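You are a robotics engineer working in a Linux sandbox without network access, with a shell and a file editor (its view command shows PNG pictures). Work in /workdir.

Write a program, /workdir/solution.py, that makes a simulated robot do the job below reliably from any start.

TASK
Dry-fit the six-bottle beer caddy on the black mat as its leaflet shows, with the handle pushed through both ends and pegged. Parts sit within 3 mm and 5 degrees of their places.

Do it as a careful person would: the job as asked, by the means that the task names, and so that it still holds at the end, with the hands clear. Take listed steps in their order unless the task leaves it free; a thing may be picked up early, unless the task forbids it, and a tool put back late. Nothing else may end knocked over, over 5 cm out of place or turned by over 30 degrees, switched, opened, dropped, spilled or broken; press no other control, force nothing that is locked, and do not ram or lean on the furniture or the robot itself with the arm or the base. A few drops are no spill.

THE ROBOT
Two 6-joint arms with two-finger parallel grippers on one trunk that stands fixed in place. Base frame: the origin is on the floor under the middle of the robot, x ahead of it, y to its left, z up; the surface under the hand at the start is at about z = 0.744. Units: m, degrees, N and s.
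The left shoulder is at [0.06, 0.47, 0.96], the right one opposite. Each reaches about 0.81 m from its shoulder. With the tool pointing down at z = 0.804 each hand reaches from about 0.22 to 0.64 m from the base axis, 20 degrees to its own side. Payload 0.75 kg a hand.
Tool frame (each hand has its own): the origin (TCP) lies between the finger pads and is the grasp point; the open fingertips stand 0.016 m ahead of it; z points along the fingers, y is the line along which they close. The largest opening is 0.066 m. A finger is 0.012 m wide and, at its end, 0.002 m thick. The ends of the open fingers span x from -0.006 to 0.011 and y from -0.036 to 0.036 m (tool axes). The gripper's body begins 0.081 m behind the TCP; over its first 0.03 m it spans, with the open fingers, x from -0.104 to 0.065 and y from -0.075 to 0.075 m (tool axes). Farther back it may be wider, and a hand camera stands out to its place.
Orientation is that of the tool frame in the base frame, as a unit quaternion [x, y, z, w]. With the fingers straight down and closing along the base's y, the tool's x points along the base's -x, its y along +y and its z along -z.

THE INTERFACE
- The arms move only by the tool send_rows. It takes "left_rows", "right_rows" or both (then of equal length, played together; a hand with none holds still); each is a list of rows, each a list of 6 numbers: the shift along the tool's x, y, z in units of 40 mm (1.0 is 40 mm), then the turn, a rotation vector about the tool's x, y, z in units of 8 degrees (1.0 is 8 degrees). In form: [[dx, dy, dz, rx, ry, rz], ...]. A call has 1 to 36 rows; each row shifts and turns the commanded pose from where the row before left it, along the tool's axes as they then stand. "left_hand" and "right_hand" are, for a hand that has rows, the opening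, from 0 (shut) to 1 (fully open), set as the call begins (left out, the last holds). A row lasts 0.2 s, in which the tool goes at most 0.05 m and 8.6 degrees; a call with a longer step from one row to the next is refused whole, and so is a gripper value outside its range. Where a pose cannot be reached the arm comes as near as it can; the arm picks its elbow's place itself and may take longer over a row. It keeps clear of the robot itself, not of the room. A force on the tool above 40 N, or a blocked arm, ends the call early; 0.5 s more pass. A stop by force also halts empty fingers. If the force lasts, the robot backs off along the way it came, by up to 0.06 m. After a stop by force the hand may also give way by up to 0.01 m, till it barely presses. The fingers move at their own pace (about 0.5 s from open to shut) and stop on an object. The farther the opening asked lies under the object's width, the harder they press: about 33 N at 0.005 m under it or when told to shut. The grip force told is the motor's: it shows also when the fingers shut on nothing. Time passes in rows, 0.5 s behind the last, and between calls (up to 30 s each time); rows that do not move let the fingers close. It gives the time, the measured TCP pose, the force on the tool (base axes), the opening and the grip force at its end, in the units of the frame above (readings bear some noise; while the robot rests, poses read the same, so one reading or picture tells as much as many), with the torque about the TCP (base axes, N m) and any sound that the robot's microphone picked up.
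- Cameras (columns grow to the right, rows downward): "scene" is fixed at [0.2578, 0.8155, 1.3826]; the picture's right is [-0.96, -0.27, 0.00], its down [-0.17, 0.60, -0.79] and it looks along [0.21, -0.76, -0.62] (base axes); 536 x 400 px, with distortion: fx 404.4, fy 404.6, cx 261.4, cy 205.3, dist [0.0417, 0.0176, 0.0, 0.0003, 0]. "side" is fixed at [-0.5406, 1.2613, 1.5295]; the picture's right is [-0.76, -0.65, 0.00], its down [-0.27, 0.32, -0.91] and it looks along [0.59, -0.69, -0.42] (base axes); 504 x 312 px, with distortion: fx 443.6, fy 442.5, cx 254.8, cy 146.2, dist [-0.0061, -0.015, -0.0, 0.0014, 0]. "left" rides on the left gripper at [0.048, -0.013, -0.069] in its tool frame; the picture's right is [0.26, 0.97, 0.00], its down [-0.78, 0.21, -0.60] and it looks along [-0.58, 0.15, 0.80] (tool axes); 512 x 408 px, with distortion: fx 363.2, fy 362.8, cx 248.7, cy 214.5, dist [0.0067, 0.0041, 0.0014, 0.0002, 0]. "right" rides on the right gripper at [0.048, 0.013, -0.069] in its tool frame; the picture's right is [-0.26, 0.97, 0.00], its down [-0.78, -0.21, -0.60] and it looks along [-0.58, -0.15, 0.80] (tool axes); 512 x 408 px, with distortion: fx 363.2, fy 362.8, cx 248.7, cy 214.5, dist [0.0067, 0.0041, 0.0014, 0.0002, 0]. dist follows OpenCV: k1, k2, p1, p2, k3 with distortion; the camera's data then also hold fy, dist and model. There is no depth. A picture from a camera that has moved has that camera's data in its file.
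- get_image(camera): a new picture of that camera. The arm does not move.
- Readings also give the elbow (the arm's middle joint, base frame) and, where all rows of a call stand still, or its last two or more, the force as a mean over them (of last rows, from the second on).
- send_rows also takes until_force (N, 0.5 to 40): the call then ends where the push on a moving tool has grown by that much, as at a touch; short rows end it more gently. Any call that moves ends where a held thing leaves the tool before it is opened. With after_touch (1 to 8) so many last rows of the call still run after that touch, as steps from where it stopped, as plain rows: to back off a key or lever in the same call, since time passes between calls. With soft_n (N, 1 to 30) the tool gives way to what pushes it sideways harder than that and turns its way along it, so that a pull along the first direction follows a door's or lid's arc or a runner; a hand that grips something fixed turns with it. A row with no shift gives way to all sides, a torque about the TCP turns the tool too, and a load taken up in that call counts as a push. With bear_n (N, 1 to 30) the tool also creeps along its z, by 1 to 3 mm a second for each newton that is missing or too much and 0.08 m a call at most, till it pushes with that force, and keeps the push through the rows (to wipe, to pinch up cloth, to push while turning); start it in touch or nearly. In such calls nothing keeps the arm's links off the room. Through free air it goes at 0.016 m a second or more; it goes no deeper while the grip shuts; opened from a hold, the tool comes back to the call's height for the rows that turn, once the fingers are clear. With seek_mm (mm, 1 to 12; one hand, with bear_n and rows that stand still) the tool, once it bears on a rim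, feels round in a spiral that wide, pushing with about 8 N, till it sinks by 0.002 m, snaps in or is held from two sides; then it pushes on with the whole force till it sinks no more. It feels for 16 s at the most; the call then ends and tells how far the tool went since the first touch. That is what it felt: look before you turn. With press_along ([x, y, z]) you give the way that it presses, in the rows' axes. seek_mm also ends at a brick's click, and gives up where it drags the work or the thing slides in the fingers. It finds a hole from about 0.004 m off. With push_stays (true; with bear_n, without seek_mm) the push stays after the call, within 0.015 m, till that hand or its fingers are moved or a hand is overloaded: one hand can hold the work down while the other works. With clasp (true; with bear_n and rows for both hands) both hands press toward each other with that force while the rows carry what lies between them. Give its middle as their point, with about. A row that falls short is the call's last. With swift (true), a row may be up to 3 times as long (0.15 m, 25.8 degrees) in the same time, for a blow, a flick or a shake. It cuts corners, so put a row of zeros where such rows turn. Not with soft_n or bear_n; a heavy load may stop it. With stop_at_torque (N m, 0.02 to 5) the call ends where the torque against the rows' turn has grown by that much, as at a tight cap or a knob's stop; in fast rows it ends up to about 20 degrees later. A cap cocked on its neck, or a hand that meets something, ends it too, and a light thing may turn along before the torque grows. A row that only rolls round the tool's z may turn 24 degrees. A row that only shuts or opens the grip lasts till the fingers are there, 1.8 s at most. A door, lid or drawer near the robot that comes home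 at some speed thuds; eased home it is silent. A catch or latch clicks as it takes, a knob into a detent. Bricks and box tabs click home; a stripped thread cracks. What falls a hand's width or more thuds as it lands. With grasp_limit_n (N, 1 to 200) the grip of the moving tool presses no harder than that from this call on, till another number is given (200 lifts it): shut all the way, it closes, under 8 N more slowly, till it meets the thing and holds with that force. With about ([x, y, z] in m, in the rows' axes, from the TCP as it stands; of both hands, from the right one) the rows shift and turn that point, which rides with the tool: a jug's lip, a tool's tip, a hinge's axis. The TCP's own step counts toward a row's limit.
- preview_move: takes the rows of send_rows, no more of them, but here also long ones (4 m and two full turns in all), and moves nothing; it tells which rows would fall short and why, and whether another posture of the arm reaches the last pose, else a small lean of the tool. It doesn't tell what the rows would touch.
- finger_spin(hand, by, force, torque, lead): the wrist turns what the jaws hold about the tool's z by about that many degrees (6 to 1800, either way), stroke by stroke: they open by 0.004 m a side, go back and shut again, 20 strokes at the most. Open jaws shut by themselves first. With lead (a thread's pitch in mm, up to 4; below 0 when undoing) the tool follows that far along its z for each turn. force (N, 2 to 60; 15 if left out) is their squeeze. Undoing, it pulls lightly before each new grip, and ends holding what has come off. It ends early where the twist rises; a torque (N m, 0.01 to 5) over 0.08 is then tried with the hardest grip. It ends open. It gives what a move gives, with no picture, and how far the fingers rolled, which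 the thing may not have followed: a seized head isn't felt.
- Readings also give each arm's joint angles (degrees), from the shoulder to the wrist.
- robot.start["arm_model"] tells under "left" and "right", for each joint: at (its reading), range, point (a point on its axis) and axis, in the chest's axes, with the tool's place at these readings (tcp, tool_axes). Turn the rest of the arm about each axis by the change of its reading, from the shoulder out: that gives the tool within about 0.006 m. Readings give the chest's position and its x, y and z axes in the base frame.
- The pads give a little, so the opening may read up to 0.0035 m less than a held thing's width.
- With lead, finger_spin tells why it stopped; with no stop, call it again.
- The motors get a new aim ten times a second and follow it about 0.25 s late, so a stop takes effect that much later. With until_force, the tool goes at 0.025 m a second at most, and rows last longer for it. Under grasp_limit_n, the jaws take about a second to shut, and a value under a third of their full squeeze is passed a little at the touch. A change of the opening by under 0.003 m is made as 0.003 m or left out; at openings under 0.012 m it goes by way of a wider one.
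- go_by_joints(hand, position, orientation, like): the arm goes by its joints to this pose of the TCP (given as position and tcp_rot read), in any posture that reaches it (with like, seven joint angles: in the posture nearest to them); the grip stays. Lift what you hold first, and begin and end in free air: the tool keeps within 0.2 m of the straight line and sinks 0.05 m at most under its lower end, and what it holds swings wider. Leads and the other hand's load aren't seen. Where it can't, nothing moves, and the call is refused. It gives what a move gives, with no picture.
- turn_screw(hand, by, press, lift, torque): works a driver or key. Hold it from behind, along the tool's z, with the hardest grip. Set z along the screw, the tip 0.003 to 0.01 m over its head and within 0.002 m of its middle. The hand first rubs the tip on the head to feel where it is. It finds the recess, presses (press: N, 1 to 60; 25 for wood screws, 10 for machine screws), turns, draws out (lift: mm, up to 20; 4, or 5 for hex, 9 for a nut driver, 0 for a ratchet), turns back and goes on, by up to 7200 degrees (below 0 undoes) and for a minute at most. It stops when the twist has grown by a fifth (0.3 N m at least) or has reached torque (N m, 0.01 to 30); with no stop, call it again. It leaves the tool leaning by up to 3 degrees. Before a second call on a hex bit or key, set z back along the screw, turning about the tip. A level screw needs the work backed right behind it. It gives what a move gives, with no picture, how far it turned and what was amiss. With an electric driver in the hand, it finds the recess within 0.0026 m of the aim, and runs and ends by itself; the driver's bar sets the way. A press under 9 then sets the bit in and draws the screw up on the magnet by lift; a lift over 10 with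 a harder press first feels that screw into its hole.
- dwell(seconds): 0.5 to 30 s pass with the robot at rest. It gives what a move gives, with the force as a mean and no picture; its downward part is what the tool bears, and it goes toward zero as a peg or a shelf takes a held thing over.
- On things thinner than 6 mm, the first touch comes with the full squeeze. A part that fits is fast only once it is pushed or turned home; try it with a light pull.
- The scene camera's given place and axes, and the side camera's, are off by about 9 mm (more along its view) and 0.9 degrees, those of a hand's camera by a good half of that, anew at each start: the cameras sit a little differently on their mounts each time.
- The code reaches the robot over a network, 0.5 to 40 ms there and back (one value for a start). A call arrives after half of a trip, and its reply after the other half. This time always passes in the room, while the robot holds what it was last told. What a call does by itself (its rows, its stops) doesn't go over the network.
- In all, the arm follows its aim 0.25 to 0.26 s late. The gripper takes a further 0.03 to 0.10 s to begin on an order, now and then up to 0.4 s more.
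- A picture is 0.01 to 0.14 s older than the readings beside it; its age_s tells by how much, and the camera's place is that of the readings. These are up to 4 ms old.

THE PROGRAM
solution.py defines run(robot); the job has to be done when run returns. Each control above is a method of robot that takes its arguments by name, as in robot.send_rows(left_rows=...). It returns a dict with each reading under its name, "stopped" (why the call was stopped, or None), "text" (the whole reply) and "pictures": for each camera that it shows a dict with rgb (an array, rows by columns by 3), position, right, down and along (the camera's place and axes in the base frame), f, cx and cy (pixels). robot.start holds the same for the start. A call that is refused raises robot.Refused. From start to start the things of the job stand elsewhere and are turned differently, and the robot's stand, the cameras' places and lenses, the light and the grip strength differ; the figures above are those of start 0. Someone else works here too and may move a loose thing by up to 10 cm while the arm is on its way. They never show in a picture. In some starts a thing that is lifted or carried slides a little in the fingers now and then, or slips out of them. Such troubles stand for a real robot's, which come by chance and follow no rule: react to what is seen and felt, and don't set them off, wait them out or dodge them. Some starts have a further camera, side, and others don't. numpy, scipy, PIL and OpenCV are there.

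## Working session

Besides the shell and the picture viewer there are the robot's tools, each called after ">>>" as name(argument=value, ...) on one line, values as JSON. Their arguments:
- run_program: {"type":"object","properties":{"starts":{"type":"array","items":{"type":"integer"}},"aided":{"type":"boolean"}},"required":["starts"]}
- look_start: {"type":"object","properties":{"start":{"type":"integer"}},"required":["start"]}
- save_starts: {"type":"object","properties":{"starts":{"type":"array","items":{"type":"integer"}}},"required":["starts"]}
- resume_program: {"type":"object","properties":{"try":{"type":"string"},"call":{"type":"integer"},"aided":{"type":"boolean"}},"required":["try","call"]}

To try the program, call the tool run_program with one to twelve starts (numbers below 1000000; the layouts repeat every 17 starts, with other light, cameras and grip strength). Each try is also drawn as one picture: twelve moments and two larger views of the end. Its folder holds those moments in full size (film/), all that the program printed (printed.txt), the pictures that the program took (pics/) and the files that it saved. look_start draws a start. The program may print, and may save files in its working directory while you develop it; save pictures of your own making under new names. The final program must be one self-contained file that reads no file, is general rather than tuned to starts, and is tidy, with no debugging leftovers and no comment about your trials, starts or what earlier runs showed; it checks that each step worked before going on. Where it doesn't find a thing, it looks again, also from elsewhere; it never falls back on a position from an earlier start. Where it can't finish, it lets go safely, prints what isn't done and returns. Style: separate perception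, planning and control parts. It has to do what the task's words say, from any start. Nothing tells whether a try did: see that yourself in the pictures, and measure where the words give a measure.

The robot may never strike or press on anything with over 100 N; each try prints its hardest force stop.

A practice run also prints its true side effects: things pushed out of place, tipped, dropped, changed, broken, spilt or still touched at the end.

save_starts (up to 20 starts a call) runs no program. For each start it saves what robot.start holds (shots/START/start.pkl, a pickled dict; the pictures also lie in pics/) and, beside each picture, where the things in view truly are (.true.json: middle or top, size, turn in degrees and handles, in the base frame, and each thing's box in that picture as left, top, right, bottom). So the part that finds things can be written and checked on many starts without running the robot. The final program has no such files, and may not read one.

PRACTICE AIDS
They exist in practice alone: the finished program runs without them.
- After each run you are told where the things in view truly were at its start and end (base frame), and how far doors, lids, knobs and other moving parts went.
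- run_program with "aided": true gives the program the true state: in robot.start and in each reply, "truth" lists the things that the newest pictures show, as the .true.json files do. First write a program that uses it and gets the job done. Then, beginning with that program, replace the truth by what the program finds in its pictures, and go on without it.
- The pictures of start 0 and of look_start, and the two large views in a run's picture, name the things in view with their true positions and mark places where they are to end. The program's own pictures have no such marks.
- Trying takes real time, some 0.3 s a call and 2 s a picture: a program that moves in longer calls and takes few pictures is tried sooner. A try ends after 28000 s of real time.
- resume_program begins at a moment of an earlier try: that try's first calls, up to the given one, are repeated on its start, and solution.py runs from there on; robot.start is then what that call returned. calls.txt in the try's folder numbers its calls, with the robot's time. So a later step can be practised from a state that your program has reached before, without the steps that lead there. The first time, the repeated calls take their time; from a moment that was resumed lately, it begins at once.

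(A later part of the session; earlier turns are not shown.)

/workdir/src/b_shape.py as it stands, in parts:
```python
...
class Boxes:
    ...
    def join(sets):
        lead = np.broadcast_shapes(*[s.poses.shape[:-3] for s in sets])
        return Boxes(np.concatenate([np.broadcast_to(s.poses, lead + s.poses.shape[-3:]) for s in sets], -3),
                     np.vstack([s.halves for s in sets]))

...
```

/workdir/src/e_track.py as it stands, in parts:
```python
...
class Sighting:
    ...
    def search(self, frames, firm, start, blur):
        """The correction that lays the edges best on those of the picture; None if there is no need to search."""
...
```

View /workdir/v/a.jpg

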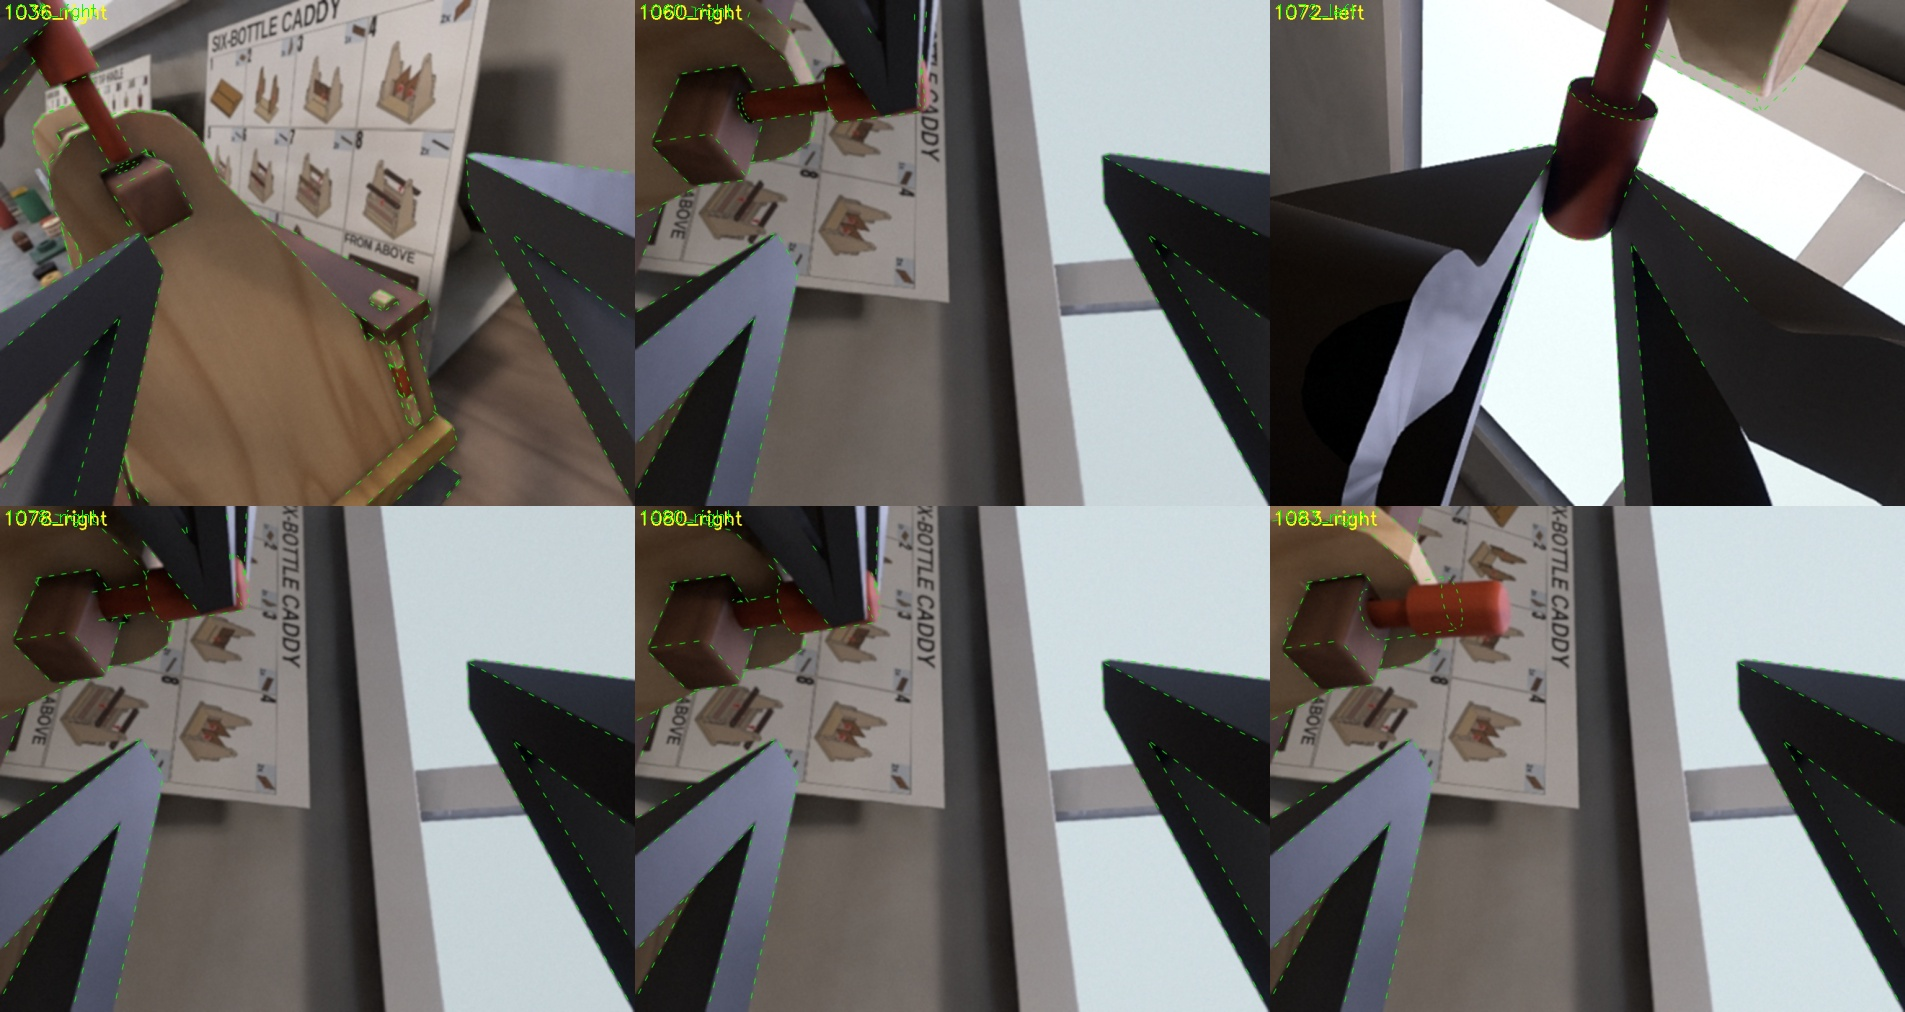

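```bash
cd /workdir && cat > dev/doubts.py <<'E'
import sys,re
from collections import defaultdict
D=defaultdict(list)
for r in sys.argv[1:]:
    kind=None;d=None
    for l in open(f'/workdir/runs/{r}/log.txt'):
        m=re.search(r' fit ([a-z_]+)\d fitting',l)
        if m: kind=m[1]
        m=re.search(r'line_up -> doubt ([\d.]+)',l)
        if m: d=float(m[1])
        m=re.search(r'settle -> \[(.*)\]',l)
        if m: s=[float(v) for v in m[1].split()]
        m=re.search(r'stroke -> (\w+)',l)
        if m and d is not None: D[kind].append('%.1f/%.1f%s'%(d,max(abs(s[0]),abs(s[1])) if kind!='handle' else max(abs(s[1]),abs(s[2])),'+' if m[1]=='True' else '-'));d=None
for k,v in D.items(): print(k,sum(x[-1]=='+' for x in v),'of',len(v),' '.join(v[-40:]))
E
python3 dev/doubts.py $(ls runs)
```

```text
Traceback (most recent call last):
  File "/workdir/dev/doubts.py", line 14, in <module>
    if m and d is not None: D[kind].append('%.1f/%.1f%s'%(d,max(abs(s[0]),abs(s[1])) if kind!='handle' else max(abs(s[1]),abs(s[2])),'+' if m[1]=='True' else '-'));d=None
                                                                    ^
NameError: name 's' is not defined
```

```bash
cd /workdir && cat src/i_grip.py
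```

```text
# ---------------------------------------------------------------- planning: grips and hand-overs

class Pinch:
    """Grips across one pair of a part's faces, as tool poses in the part's axes. Its twins give further ones."""

    def __init__(self, kind, axis, width, centres, cost=0.0):
        self.width, self.cost = width * MM, cost
        flips, angles = grid([0, np.pi], np.arange(0, 360, 7.5) * DEG)
        turns = np.roll(np.eye(3), axis - 1, 0) @ rz(flips) @ ry(angles)
        poses = frame(turns, np.array(centres)[:, None] * MM - turns @ PAD).reshape(-1, 4, 4)
        gripper = Linkage("left").hand(self.width + 2 * MM)
        palm = Linkage("left").palm.grown(8 * MM)
        self.poses = poses[Boxes.join([gripper, palm]).at(poses).clearance(kind.shape.boxes, MM) > 0]


def flat(xs, zs):
    return [(x, 0, z) for x in xs for z in zs]


def slat_pinches(kind):
    return [Pinch(kind, 1, 12, flat((0, 18, 55, 75, 97), (0,)) + flat((0, 18, 55, 75), (7,))),
            Pinch(kind, 1, 5.8, [(114, 0, 2), (125, 0, 9)], 0.3), Pinch(kind, 2, 26, flat((0, 50, 95), (0,)), 1)]


PINCHES = {
    FLOOR: [Pinch(FLOOR, 0, 13.6, [(125.2, 0, -3)])],
    PANEL: [Pinch(PANEL, 1, 12, flat((0, 16, 32), (100, 130, 160)) + flat((0, 14), (190,)) + flat((55,), (60, 90))),
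            Pinch(PANEL, 0, 55, flat((0,), (214,)), 2)],
    LONG: [Pinch(LONG, 1, 6, flat((0, 12, 23, 49, 62, 78, 95), (66, 50)))],
    SHORT: [Pinch(SHORT, 1, 6, flat((0, 20, 40, 57), (61, 48)))],
    PALE: slat_pinches(PALE), RED: slat_pinches(RED),
    RAIL: [Pinch(RAIL, 1, 32, flat((0, 40, 80, 105, 126.5), (0,))),
           Pinch(RAIL, 2, 11, [(x, y, 0) for x in (0, 50, 90, 125) for y in (0, 8)], 0.3)],
    HANDLE: [Pinch(HANDLE, 1, 18, flat((0, 50, 100, 138), (0,))), Pinch(HANDLE, 2, 18, flat((0, 50, 100, 140), (0,)))],
    PEG: [Pinch(PEG, 1, 15, flat((0,), (7, 13, 19))), Pinch(PEG, 1, 8, flat((0,), (-13,)), 1.5)]}
SPARE = 8 * MM  # how much wider than the part the fingers open, at the least


class Hold:
    """One hand's grip on a part."""

    def __init__(self, hand, grip, width, cost=0.0, fitting=None):
        self.hand, self.grip, self.width, self.cost, self.fitting = hand, grip, width, cost, fitting
        self.pose = None  # of the part when the hand takes it over from the other
        self.twin = None  # the turn of the part's axes that the fitting takes
        self.way = None  # the part's poses from where it is free to where the hand takes it


def width_across(kind, grip):
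    """How wide the part is between the fingers of a grip."""
    pinches = PINCHES[kind]
    tips = (kind.twins @ grip @ frame(place=PAD))[:, None]
    apart = [np.min(norm((tips - pinch.poses @ frame(place=PAD))[..., :3, :] * [0, 0.05, 0, 1]).sum(-1)) for pinch in pinches]
    return pinches[int(np.argmin(apart))].width


def shortfall(value, enough):
    return np.where(value < 0, np.inf, np.clip(1 - value / enough, 0, 1) ** 2)


def strain(kind, poses, grips):
    """The cost of the twist that a part's weight puts on the fingers."""
    tools = poses @ grips
    lever = poses[..., :3, :3] @ kind.centre + poses[..., :3, 3] - tools[..., :3, 3] - tools[..., :3, :3] @ PAD
    torque = np.einsum("...ji,...j->...i", tools[..., :3, :3], np.cross(lever, -kind.weight * EZ))
    return np.sum((torque / [0.04, 0.08, 0.08]) ** 2, -1)


class Planner:
    """Chooses how a part gets from where it is into its place."""

    BACK = np.array([12, 30, 55, 85]) * MM
    WAYS = np.array([ry(angle * DEG) @ -EZ for angle in (0, 30, -30, 60, -60)])

    HAND_OVER = 3.0
    GRACE = 1.0 * MM  # by how much the boxes may overlap for a grip that is already taken

    def __init__(self, world, part, fittings):
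        self.world, self.part, self.kind, self.fittings = world, part, part.kind, fittings
        self.rng = np.random.default_rng()
        self.expected = 0.0

    def space(self, hand, width, others=()):
        return Space(self.world, hand, width + SPARE, ignored=[self.part], others=list(others))

    @staticmethod
    def rate(space, tools, grace=0.0):
        """The cost of rows of tool poses that follow each other."""
        q, clear = space.reach(tools, 12 * MM)
        return 4 * shortfall(clear + grace, 12 * MM) + 3 * shortfall(space.linkage.leeway(q).min(-1), 12 * DEG)

    def exits(self, space, tools, grips, grace=0.0):
        """For each tool pose the best straight way of the open fingers off the part, and its cost."""
        steps = frame(place=self.WAYS[:, None] * self.BACK[:, None])
        lines = tools[:, None, None] @ steps
        costs = self.rate(space, np.concatenate([np.broadcast_to(tools[:, None, None], lines[:, :, :1].shape), lines], 2), grace)
        free = space.gripper.at(grips[:, None] @ steps[:, -1]).clearance(self.kind.shape.boxes, 25 * MM)
        costs = 0.5 * costs + 2 * shortfall(free, 25 * MM) + 0.3 * (1 + self.WAYS[:, 2])
        best = np.argmin(costs, 1)
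        return lines[np.arange(len(best)), best], costs[np.arange(len(best)), best]

    def options(self, hand, poses, end=0):
        """The cost of each twin of each grip, for a part that goes through the poses to where it rests."""
        out = []
        for pinch in PINCHES[self.kind]:
            space, grips = self.space(hand, pinch.width), self.kind.twins[:, None] @ pinch.poses
            costs = pinch.cost + strain(self.kind, poses[-1], grips) + 0.5 * (end * grips[..., 0, 3] > 0.01)
            costs[space.linkage.leeway(space.linkage.joints(poses[-1] @ grips)) < 0] = np.inf
            good = np.isfinite(costs)
            costs[good] += np.where(space.reach((poses[-1] @ grips[good])[:, None], MM)[1] > 0, 0, np.inf)
            good = np.isfinite(costs)
            costs[good] += self.rate(space, poses @ grips[good][:, None])
            good = np.isfinite(costs) & (costs <= costs.min(0) + 0.3)
            costs[good] += self.exits(space, poses[-1] @ grips[good], grips[good])[1]
            out.append(np.where(good, costs, np.inf))
        return np.hstack(out)

    def lift(self):
        """The part's poses from where it is free of its neighbours down to where it rests."""
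        poses = moved(self.part.pose, np.arange(0.025, 0.3, 0.015)[:, None] * EZ)
        others = Boxes.join([body.boxes for body in self.world.present() if body is not self.part])
        free = self.kind.shape.boxes.at(poses).clearance(others, 15 * MM) >= 15 * MM
        return np.array([*poses[np.argmax(free)::-2], self.part.pose])

    def holds(self, hand, costs, fitting=None):
        """The grips that have a finite cost, each with its best twin, by their number."""
        pinches = [(pinch, pose) for pinch in PINCHES[self.kind] for pose in pinch.poses]
        twins = np.argmin(costs, 0)
        return {k: Hold(hand, self.kind.twins[twin] @ pinches[k][1], pinches[k][0].width, costs[twin, k], fitting)
                for k, twin in enumerate(twins) if np.isfinite(costs[twin, k])}

    def best_holds(self, hand, ways):
        """For each grip, the hold in the best of some ways, each of which is the part's poses and a fitting or None."""
        found = {}
        for poses, fitting in ways:
            costs = self.options(hand, poses, fitting.end) + fitting.cost if fitting else self.options(hand, poses)
            for k, hold in self.holds(hand, costs, fitting).items():
                if k not in found or hold.cost < found[k].cost:
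                    found[k], hold.way = hold, poses
        return found

    def first_holds(self, hand):
        """The holds that can take the part up, or back out of a fitting in which it has stuck."""
        begun = [(fitting.way_to(self.part.pose @ twin), inv(twin)) for fitting in self.fittings for twin in self.kind.twins[:4]]
        ways = [poses @ back for (poses, distance), back in begun if distance < 1]
        return self.best_holds(hand, [(poses, None) for poses in ways or [self.lift()]])

    def last_holds(self, hand):
        return self.best_holds(hand, [(fitting.outline(), fitting) for fitting in self.fittings])

    def present_cost(self, fittings, twins, grace):
        """The least cost of fitting the part as it is held, and the fitting and the twin of the part that have it."""
        hand, grips = self.part.parent, twins @ inv(self.part.value)
        space, best = self.space(hand, width_across(self.kind, grips[0])), (np.inf, None, None)
        for fitting in fittings:
            poses = fitting.outline()
            costs = (fitting.cost + 0.5 * (fitting.end * grips[:, 0, 3] > 0.01) + strain(self.kind, poses[-1], grips)
                     + self.rate(space, poses @ grips[:, None], grace) + self.exits(space, poses[-1] @ grips, grips, grace)[1])
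            best = min(best, (costs.min(), fitting, twins[np.argmin(costs)]), key=lambda each: each[0])
        return best

    def present_hold(self):
        grip = inv(self.part.value)
        hold = Hold(self.part.parent, grip, width_across(self.kind, grip))
        hold.cost, hold.fitting, hold.twin = self.present_cost(self.fittings, self.kind.twins, self.GRACE)
        return hold

    def few(self, holds, count):
        """Some good holds, of differing sorts."""
        return sorted(holds, key=lambda hold: hold.cost + self.rng.exponential(1.5))[:count]

    def pairs(self, givers, takers):
        """Pairs of holds that leave each other room, with their cost, the cheapest first."""
        found = []
        for taker in takers:
            grips = self.kind.twins[self.rng.permutation(len(self.kind.twins))[:6]] @ taker.grip
            fingers = taker.hand.linkage.hand(taker.width + 2 * SPARE).at(grips)
            for giver in givers:
                room = fingers.clearance(giver.hand.linkage.hand(giver.width + SPARE).at(giver.grip), 30 * MM)
                costs = giver.cost + taker.cost + 3 * shortfall(room - 3 * MM, 27 * MM)
                found += [(cost, giver, Hold(taker.hand, grip, taker.width, taker.cost, taker.fitting))
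                          for cost, grip in zip(costs, grips) if np.isfinite(cost)]
        return sorted(found, key=lambda pair: pair[0])

    def meeting(self, giver, taker):
        """The cost and the part's pose for handing it from one hold to the other."""
        count = 1500
        turns = np.vstack([rz(self.rng.uniform(-np.pi, np.pi, count)) @ rx(self.rng.normal(0, 0.1, count)),
                           Rotation.random(count, self.rng).as_matrix()])
        middle = (giver.grip[:3, 3] + taker.grip[:3, 3]) / 2
        places = self.rng.uniform([0.3, -0.1, 0.93], [0.48, 0.1, 1.15], (len(turns), 3))
        poses = frame(turns, places - turns @ middle)
        ready = taker.grip @ shift(z=-self.BACK[-1])
        qs = [hold.hand.linkage.joints(poses @ grip) for hold, grip in ((giver, giver.grip), (taker, taker.grip), (taker, ready))]
        costs = (2 * shortfall(np.min([giver.hand.linkage.leeway(q) for q in qs], 0) - 4 * DEG, 25 * DEG)
                 + 0.5 * (strain(self.kind, poses, giver.grip) + strain(self.kind, poses, taker.grip))
                 + 0.05 * np.sum((qs[0] - giver.hand.q) ** 2, 1) + 0.05 * np.sum(qs[1][:, 3:] ** 2, 1))
        for k in np.argsort(costs)[:8]:
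            if np.isfinite(costs[k]):
                arms = [Space.arm_of(hold.hand, q[k], hold.width + SPARE, 0) for hold, q in zip((giver, taker), qs)]
                loaded = Space(self.world, giver.hand, load=(self.part, inv(giver.grip)), others=[taker.hand.linkage.links(qs[1][k])])
                taking = self.space(taker.hand, taker.width, [giver.hand.linkage.links(qs[0][k])])
                if min(loaded.clearance(qs[0][k], 0.04), taking.clearance(qs[1][k], 0.04)) >= 0.04:
                    ways = [self.exits(self.space(hold.hand, hold.width, [arm]), (poses[k] @ hold.grip)[None], hold.grip[None])[1][0]
                            for hold, arm in zip((giver, taker), arms[::-1])]
                    if np.isfinite(sum(ways)):
                        return costs[k] + sum(ways) / 2, poses[k]
        return np.inf, None

    def hand_over(self, pairs, tries=12):
        """The cheapest of the first pairs that can meet: its cost and its two holds."""
        best = (np.inf, [])
        for number, (cost, giver, taker) in enumerate(pairs[:8 * tries]):
            if cost + self.HAND_OVER > best[0] or (number >= tries and best[1]):
                break
            more, taker.pose = self.meeting(giver, taker)
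            best = min(best, (cost + more + self.HAND_OVER, [giver, taker]), key=lambda plan: plan[0])
        return best

    def plan(self):
        """The holds through which the part passes; the last one fits it. If it is held, the first is the present one."""
        hands = self.world.hands.values()
        if isinstance(self.part.parent, Hand):
            present = self.present_hold()
            plans = [(present.cost, [present])]
            if present.cost < self.expected + 3:
                return [present]
            firsts = {hand: {-1: Hold(hand, present.grip, present.width)} if hand is present.hand else {} for hand in hands}
        else:
            firsts, plans = {hand: self.first_holds(hand) for hand in hands}, []
        lasts = {hand: self.last_holds(hand) for hand in hands}
        for hand in hands:
            plans += [(first.cost + lasts[hand][k].cost, [first]) for k, first in firsts[hand].items() if k in lasts[hand]]
        for hand in hands:
            other = self.world.other(hand)
            least = sum(min((hold.cost for hold in holds.values()), default=np.inf) for holds in (firsts[hand], lasts[other]))
            if least + self.HAND_OVER < min((cost for cost, _ in plans), default=np.inf):
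                plans.append(self.hand_over(self.pairs(self.few(firsts[hand].values(), 10), self.few(lasts[other].values(), 14))))
        if not any(np.isfinite(cost) for cost, _ in plans):
            plans = [self.by_way_of(self.world.other(hand), firsts[hand], lasts[hand]) for hand in hands]
        cost, holds = min(plans, key=lambda plan: plan[0])
        if not np.isfinite(cost):
            raise NoWay(f"no way was found to bring the {self.kind.name} into its place")
        self.expected = min((hold.cost for each in lasts.values() for hold in each.values()), default=cost)
        return holds

    def resting_place(self):
        """A pose in which the hand can set the part down, rather flat, clear of everything else."""
        hand, shape, count = self.part.parent, self.kind.shape, 4000
        sides = np.array([rx(k * 90 * DEG) for k in range(4)] + [ry(90 * DEG), ry(-90 * DEG)])
        heights = -np.min(sides[:, 2] @ shape.edges[:, 0].T, 1)
        tall = np.abs(sides[:, 2]) @ (shape.high - shape.low)
        side = self.rng.integers(len(sides), size=count)
        places = np.c_[self.rng.uniform([-0.27, -0.4], [0.1, 0.5], (count, 2)), heights[side] + self.rng.choice([1, 5, 13, 23], count) * MM]
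        poses = self.world.bench.pose @ frame(rz(self.rng.integers(8, size=count) * 45 * DEG) @ sides[side], places)
        space = Space(self.world, hand, hand.opening + SPARE, (self.part, self.part.value))
        lines = np.array([moved(poses, up * EZ) for up in (0.06, 0.03, 0)]).swapaxes(0, 1) @ inv(self.part.value)
        good = np.flatnonzero(space.reach(lines, MM)[1] > 0)
        if not len(good):
            raise NoWay(f"there is no room to put the {self.kind.name} down")
        costs = places[:, 2] - heights[side] + tall[side] + 0.02 * norm(poses[:, :3, 3] - self.part.pose[:3, 3])
        return poses[good[np.argmin(costs[good])]]

    def by_way_of(self, helper, firsts, lasts):
        """A plan in which one hand changes its grip while the helper holds the part."""
        costs = np.hstack([pinch.cost + strain(self.kind, np.eye(4), pinch.poses) for pinch in PINCHES[self.kind]])
        middles = self.few(self.holds(helper, costs[None]).values(), 60)
        onward = [(middle, self.hand_over(self.pairs([middle], self.few(lasts.values(), 4)), 1)[0]) for middle in middles[:30] if lasts]
        takers = [Hold(helper, middle.grip, middle.width, cost) for middle, cost in onward if np.isfinite(cost)]
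        return self.hand_over(self.pairs(self.few(firsts.values(), 6), takers))
```

```bash
cd /workdir && sed -i 's/^D=defaultdict(list)/D=defaultdict(list);s=[0,0,0]/' dev/doubts.py && python3 dev/doubts.py $(ls runs); cat dev/ex6.py; cat build.py; cat dev/ed.py
```

```text
end_panel 14 of 32 1.2/0.0+ 1.4/0.0- 1.2/0.0- 0.9/0.0- 1.5/0.0+ 1.9/0.0- 1.4/0.0- 0.8/0.0- 0.9/0.0+ 1.6/0.0+ 1.1/0.7+ 1.3/1.1+ 1.4/1.1+ 1.3/1.8+ 2.5/2.3+ 1.4/0.6- 0.9/1.1- 1.2/0.9+ 1.3/1.2- 0.6/1.0+ 1.9/0.4- 1.3/0.8- 1.3/0.1- 1.6/0.4- 0.8/0.4- 1.0/0.1- 0.9/0.8- 1.4/0.8+ 0.9/0.5+ 1.2/2.0- 2.4/1.1- 0.7/0.4+
long_divider 7 of 9 1.4/0.0+ 2.0/0.0- 1.1/0.0- 1.1/0.0+ 1.4/1.9+ 0.9/0.4+ 0.8/0.5+ 1.2/0.7+ 0.7/0.2+
short_divider 34 of 38 0.6/0.0+ 0.8/0.0+ 0.8/0.0+ 0.6/0.0+ 0.8/0.8+ 0.8/0.5+ 0.6/0.2+ 0.6/0.6+ 0.7/0.2+ 1.4/2.0- 1.5/0.8- 1.8/1.6- 1.9/0.7- 2.1/0.4+ 2.8/0.9+ 1.5/2.0+ 1.1/0.5+ 1.1/0.9+ 1.1/0.8+ 0.9/0.9+ 0.9/1.9+ 0.8/0.4+ 2.5/0.3+ 1.9/0.6+ 1.1/0.3+ 0.9/0.9+ 0.8/0.4+ 1.1/0.6+ 2.0/0.6+ 0.9/0.4+ 1.0/0.8+ 1.4/2.5+ 1.5/0.3+ 0.7/0.4+ 1.5/0.3+ 1.0/0.9+ 0.9/0.7+ 2.5/1.7+
pale_slat 14 of 33 1.5/0.0+ 0.8/0.0+ 0.5/0.0- 1.0/0.0- 0.5/0.0- 0.9/0.0- 0.7/0.0+ 0.9/0.0- 1.2/0.0+ 1.2/0.0+ 0.9/0.0- 0.8/0.0+ 2.0/0.0+ 1.1/0.0+ 0.9/0.0- 1.6/0.0- 0.9/0.0- 0.8/0.0- 0.9/0.0- 0.8/0.0- 0.8/0.0- 1.1/0.0- 1.2/1.0+ 1.9/1.4- 0.8/0.5+ 1.1/0.4- 1.9/2.2- 1.3/0.6+ 0.8/0.5- 0.7/0.2+ 0.8/0.6- 1.2/0.7+ 1.3/1.7+
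red_slat 7 of 20 1.4/0.0- 1.3/0.0+ 8.8/0.0+ 1.8/0.0- 0.9/0.0- 1.2/0.0- 0.7/0.0- 0.9/0.0- 0.8/0.0- 0.9/0.0- 1.0/0.0- 0.7/0.0+ 1.6/0.0- 1.8/0.0- 1.5/0.0+ 1.1/0.0+ 1.1/1.2- 0.8/1.2- 0.9/2.0+ 0.7/0.6+
top_rail 8 of 11 5.7/0.0- 1.6/0.0+ 0.9/0.0- 1.2/0.0+ 1.1/0.0+ 0.8/0.0+ 1.0/1.2+ 1.8/1.6+ 2.6/0.9- 1.6/1.2+ 1.7/0.5+
handle 8 of 12 3.0/0.0+ 2.3/3.1- 2.0/0.2+ 1.7/0.7+ 2.1/2.0- 1.8/2.4+ 2.7/1.6- 2.0/0.3+ 1.6/1.0+ 2.6/1.8- 1.9/0.3+ 1.0/0.2+
peg 1 of 4 3.3/1.0- 4.7/0.9- 4.0/1.0- 4.2/0.8+
def run(robot):
    cfg=eval(open('/workdir/dev/cfg').read());R=Rec(robot,cfg.get('call',0))
    try:
        if cfg.get('run'):
            J,first=restore('/workdir/runs/%s/ck/%d.pkl'%(cfg['run'],cfg['call']));J.sightings=[]
        else: J,first=Job(R),0
        STATE['world']=J.world;steps=J.steps();persist=Job.persist
        def traced(J,*step):
            k=next((k for k,s in enumerate(steps) if s is not None and len(s)==len(step) and all(a is b or a==b if not isinstance(a,np.ndarray) else a is b for a,b in zip(s[:4],step))),None)
            if k is not None: checkpoint((J,k),'%d %s'%(k,step[1].name if len(step)>1 else step[0].__name__))
            return persist(J,*step)
        Job.persist=traced;Job.steps=lambda J:steps[first:cfg.get('until',99)]
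        J.run()
        for p in J.world.fitted(): say('END',nm(p),sp(gap(p.place,p.value) if p.kind is not FLOOR else gap(J.world.mat.pose@ON_MAT,p.pose)),'trust %s'%p.trust)
    except Exception: traceback.print_exc()
    print('calls',R.n,'wait %.0f total %.0f'%(R.wait,time.time()-T0))
# build.py [dev files...] -> solution.py
import sys,glob
src=''.join(open(f).read().rstrip('\n')+'\n' for f in sorted(glob.glob('src/*.py')))
if __name__=='__main__':
    for f in sys.argv[1:]: src+='\n\n'+open(f).read()
    open('solution.py','w').write(src);print(len(src.splitlines()),'lines')
def sub(p,*pairs):
    p='/workdir/'+p;s=open(p).read()
    for a,b in zip(pairs[::2],pairs[1::2]):
        assert a in s,(p,a)
        s=s.replace(a,b)
    open(p,'w').write(s)
def between(p,a,b,new):
    p='/workdir/'+p;s=open(p).read();i=s.index(a);j=s.index(b,i+1) if b else len(s)
    open(p,'w').write(s[:i]+new+s[j:])
```

```bash
cd /workdir && sed -n '/^class Body/,$p' src/d_belief.py
```

```text
class Body(Frame):
    """A solid in the scene. A part also has a kind."""

    def __init__(self, belief, parent, value, deviations, shape, kind=None):
        super().__init__(belief, parent, value, deviations)
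        self.shape, self.kind = shape, kind
        self.lost = self.sought = False
        self.trust = np.zeros(2)  # how far pictures have lately borne out its pose, and its place along its length; 1 is enough
        self.place = None  # where it belongs, in the floor's axes, once it is fitted

    @property
    def root(self):
        """The frame with which this one stands or moves."""
        if self.kind is FLOOR or isinstance(self.parent, Hand):
            return self
        return self.parent

    @property
    def boxes(self):
        return self.shape.boxes.at(self.pose)

    @property
    def may_slide(self):
        return self.place is None and self.shape.radius > 0.1

    @property
    def sureness(self):
        return self.trust.min() if self.may_slide else self.trust[0]

    def play(self):
        """How a part may have shifted unseen, and the pose in whose axes that is told."""
        if isinstance(self.parent, Hand):
            return spread((6, 1, 6), (2, 6, 2)), self.parent.pose @ frame(place=PAD)
        if self.place is not None and self.kind is not FLOOR:
            return spread((1.5, 1, 3), (2.5, 1, 0.7)), self.pose
        along = 8 if self.kind is FLOOR else max(200 * self.shape.radius, 8)
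        return spread((along, 8, 0.5), (0.3, 0.3, 4)), frame(rz(heading(self.pose)), self.pose[:3, 3])


class Hand(Frame):
    """A tool frame. Its value is a wobble on top of the joints' readings, offsets and give under load."""

    WOBBLE, PLAY = spread(0.7, 0.12), np.array([0.12, 0.15, 0.15, 0.25, 0.25, 0.25]) * DEG

    class Joints:
        def __init__(self, belief, linkage):
            self.belief, self.linkage, self.value = belief, linkage, np.zeros(18)
            self.slot = belief.add(self, np.r_[np.array([0.8, 1.0, 1.2, 2, 2, 2]) * DEG, Hand.PLAY,
                                               np.array([0, 0.1, 0.15, 0.5, 0.5, 0.5]) * DEG])
            self.read = np.zeros(6)

        def correct(self, step):
            self.value = self.value + step

        def mix(self, read):
            return np.hstack([np.eye(6), np.eye(6), np.diag(self.linkage.loads(read))])

        def true(self, read):
            return read + self.mix(read) @ self.value

        def state(self):
            key = (self.read.tobytes(), self.value.tobytes())
            if getattr(self, "key", None) != key:
                q = self.true(self.read)
                self.key, self.known = key, (q, self.linkage.tool(q), self.linkage.screws(q) @ self.mix(self.read))
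            return self.known

        @property
        def pose(self):
            return self.state()[1]

        def motion(self):
            out = np.zeros((6, len(self.belief.cov)))
            out[:, self.slot] = self.state()[2]
            return out

    def __init__(self, belief, name):
        self.name, self.linkage = name, Linkage(name)
        super().__init__(belief, Hand.Joints(belief, self.linkage), np.eye(4), self.WOBBLE)
        self.opening = FULL_OPEN

    @property
    def q(self):
        """The joint angles that the arm truly has."""
        return self.parent.state()[0]

    def reading_for(self, q):
        """What the joints read when the tool is truly where the angles q put it."""
        q = self.linkage.joints(self.linkage.tool(q) @ inv(self.value))
        return q - (self.parent.true(q) - q)

    def follow(self, reply):
        """Takes in a reading; the tool's pose tells the joint angles more finely than they are given."""
        read = np.delete(reply[self.name + "_joint angles"], 2) * DEG
        tool = self.linkage.tool(read)
        told = frame(Rotation.from_quat(reply[self.name + "_tcp_rot"]).as_matrix(), reply[self.name + "_position"])
        rows = np.vstack([adjoint(inv(tool)) @ self.linkage.screws(read) / spread(0.06, 0.035)[:, None], np.eye(6) / (0.03 * DEG)])
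        read = read + np.linalg.lstsq(rows, np.r_[gap(tool, told) / spread(0.06, 0.035), np.zeros(6)], rcond=None)[0]
        self.opening = max(reply[self.name + "_gripper_width"], 0)
        self.move(read)

    def move(self, read):
        """The farther the arm moves, the less its old wobble tells."""
        kept = np.exp(-max(norm(read - self.parent.read) - 0.15 * DEG, 0) / 0.6)
        self.parent.read = read
        play = np.arange(6, 12) + self.parent.slot.start
        index, cov = np.r_[play, self.slot], self.belief.cov
        cov[index] *= kept
        cov[:, index] *= kept
        cov[index, index] += (1 - kept ** 2) * np.r_[self.PLAY, self.WOBBLE] ** 2
        self.parent.value[6:12] *= kept
        self.value = blend(np.eye(4), self.value, kept)

    def boxes(self):
        return Boxes.join([self.linkage.hand(self.opening).at(self.pose), self.linkage.links(self.q)])

    def fingers(self):
        return [(shape, self.pose @ shift(y=side * self.opening / 2)) for side, shape in FINGERS.items()]


class Camera(Frame):
    def __init__(self, belief, parent, value):
        super().__init__(belief, parent, value, spread((6, 6, 10), 0.7) if parent is None else spread((3, 3, 8), 0.55))
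        self.lens = Lens(belief)


class World:
    """The robot, the bench and the parts, as far as they are known."""

    def __init__(self, start):
        self.belief = Belief()
        self.hands = {name: Hand(self.belief, name) for name in HANDS}
        self.follow(start)
        self.cameras, self.pictures = {}, {name: Picture(data) for name, data in start["pictures"].items()}
        for name, picture in self.pictures.items():
            hand = self.hands.get(name)
            self.cameras[name] = Camera(self.belief, hand, inv(hand.pose) @ picture.told if hand else picture.told)
        self.bench, self.bodies, self.searching = None, [], False

    def follow(self, reply):
        for hand in self.hands.values():
            hand.follow(reply)

    def furnish(self, bench):
        """Expects the racks, and the parts in them, on a bench at about this pose."""
        self.bench = Frame(self.belief, None, bench, spread((10, 10, 3), (0.15, 0.15, 1)))
        self.mat = Body(self.belief, self.bench, np.eye(4), spread((5, 5, 0.2), (0.02, 0.02, 2)), MAT)
        self.bodies = [Body(self.belief, self.bench, np.eye(4), spread((1, 1, 0.3), 0.05), shape) for shape in RACKS]
        self.bodies.append(self.mat)
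        for kind, pose, play in RACKED:
            part = Body(self.belief, self.bench, pose, spread(0.3, 0.2), kind.shape, kind)
            part.disturb(spread((*play[:2], 0), (0, 0, play[2])))
            self.bodies.append(part)
        for _ in PEG.places:
            self.bodies.append(Body(self.belief, self.bench, np.eye(4), spread(1, 1), PEG.shape, PEG))
            self.bodies[-1].lost = True
        self.floor = self.parts(FLOOR)[0]
        self.floor.place = np.eye(4)

    def parts(self, kind=None):
        return [body for body in self.bodies if body.kind and kind in (None, body.kind)]

    def fitted(self, kind=None):
        return [part for part in self.parts(kind) if part.place is not None]

    def loose(self, kind=None):
        return [part for part in self.parts(kind) if part.place is None and part.parent is self.bench]

    def lose(self, part):
        part.attach(self.bench)
        part.lost, part.place, part.trust[:] = True, np.eye(4) if part is self.floor else None, 0

    def present(self):
        return [body for body in self.bodies if not body.lost]

    def family(self, body):
        return [each for each in self.present() if body in (each, each.parent)]

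    def held(self, hand):
        return next((body for body in self.bodies if body.parent is hand), None)

    def other(self, hand):
        return next(each for each in self.hands.values() if each is not hand)

    def idle(self):
        return [hand for hand in self.hands.values() if not self.held(hand)]

    def overlap(self, body):
        """How deep a body would stick in the other parts."""
        others = [part.boxes for part in self.present() if part.kind and body not in (part, part.parent) and part is not body.parent]
        return -float(body.boxes.clearance(Boxes.join(others), 0))

    def slack(self, body):
        """How much room a body is given beyond its outline."""
        return 4 * MM if body.kind is PEG and body.parent is self.bench else 0.0
```

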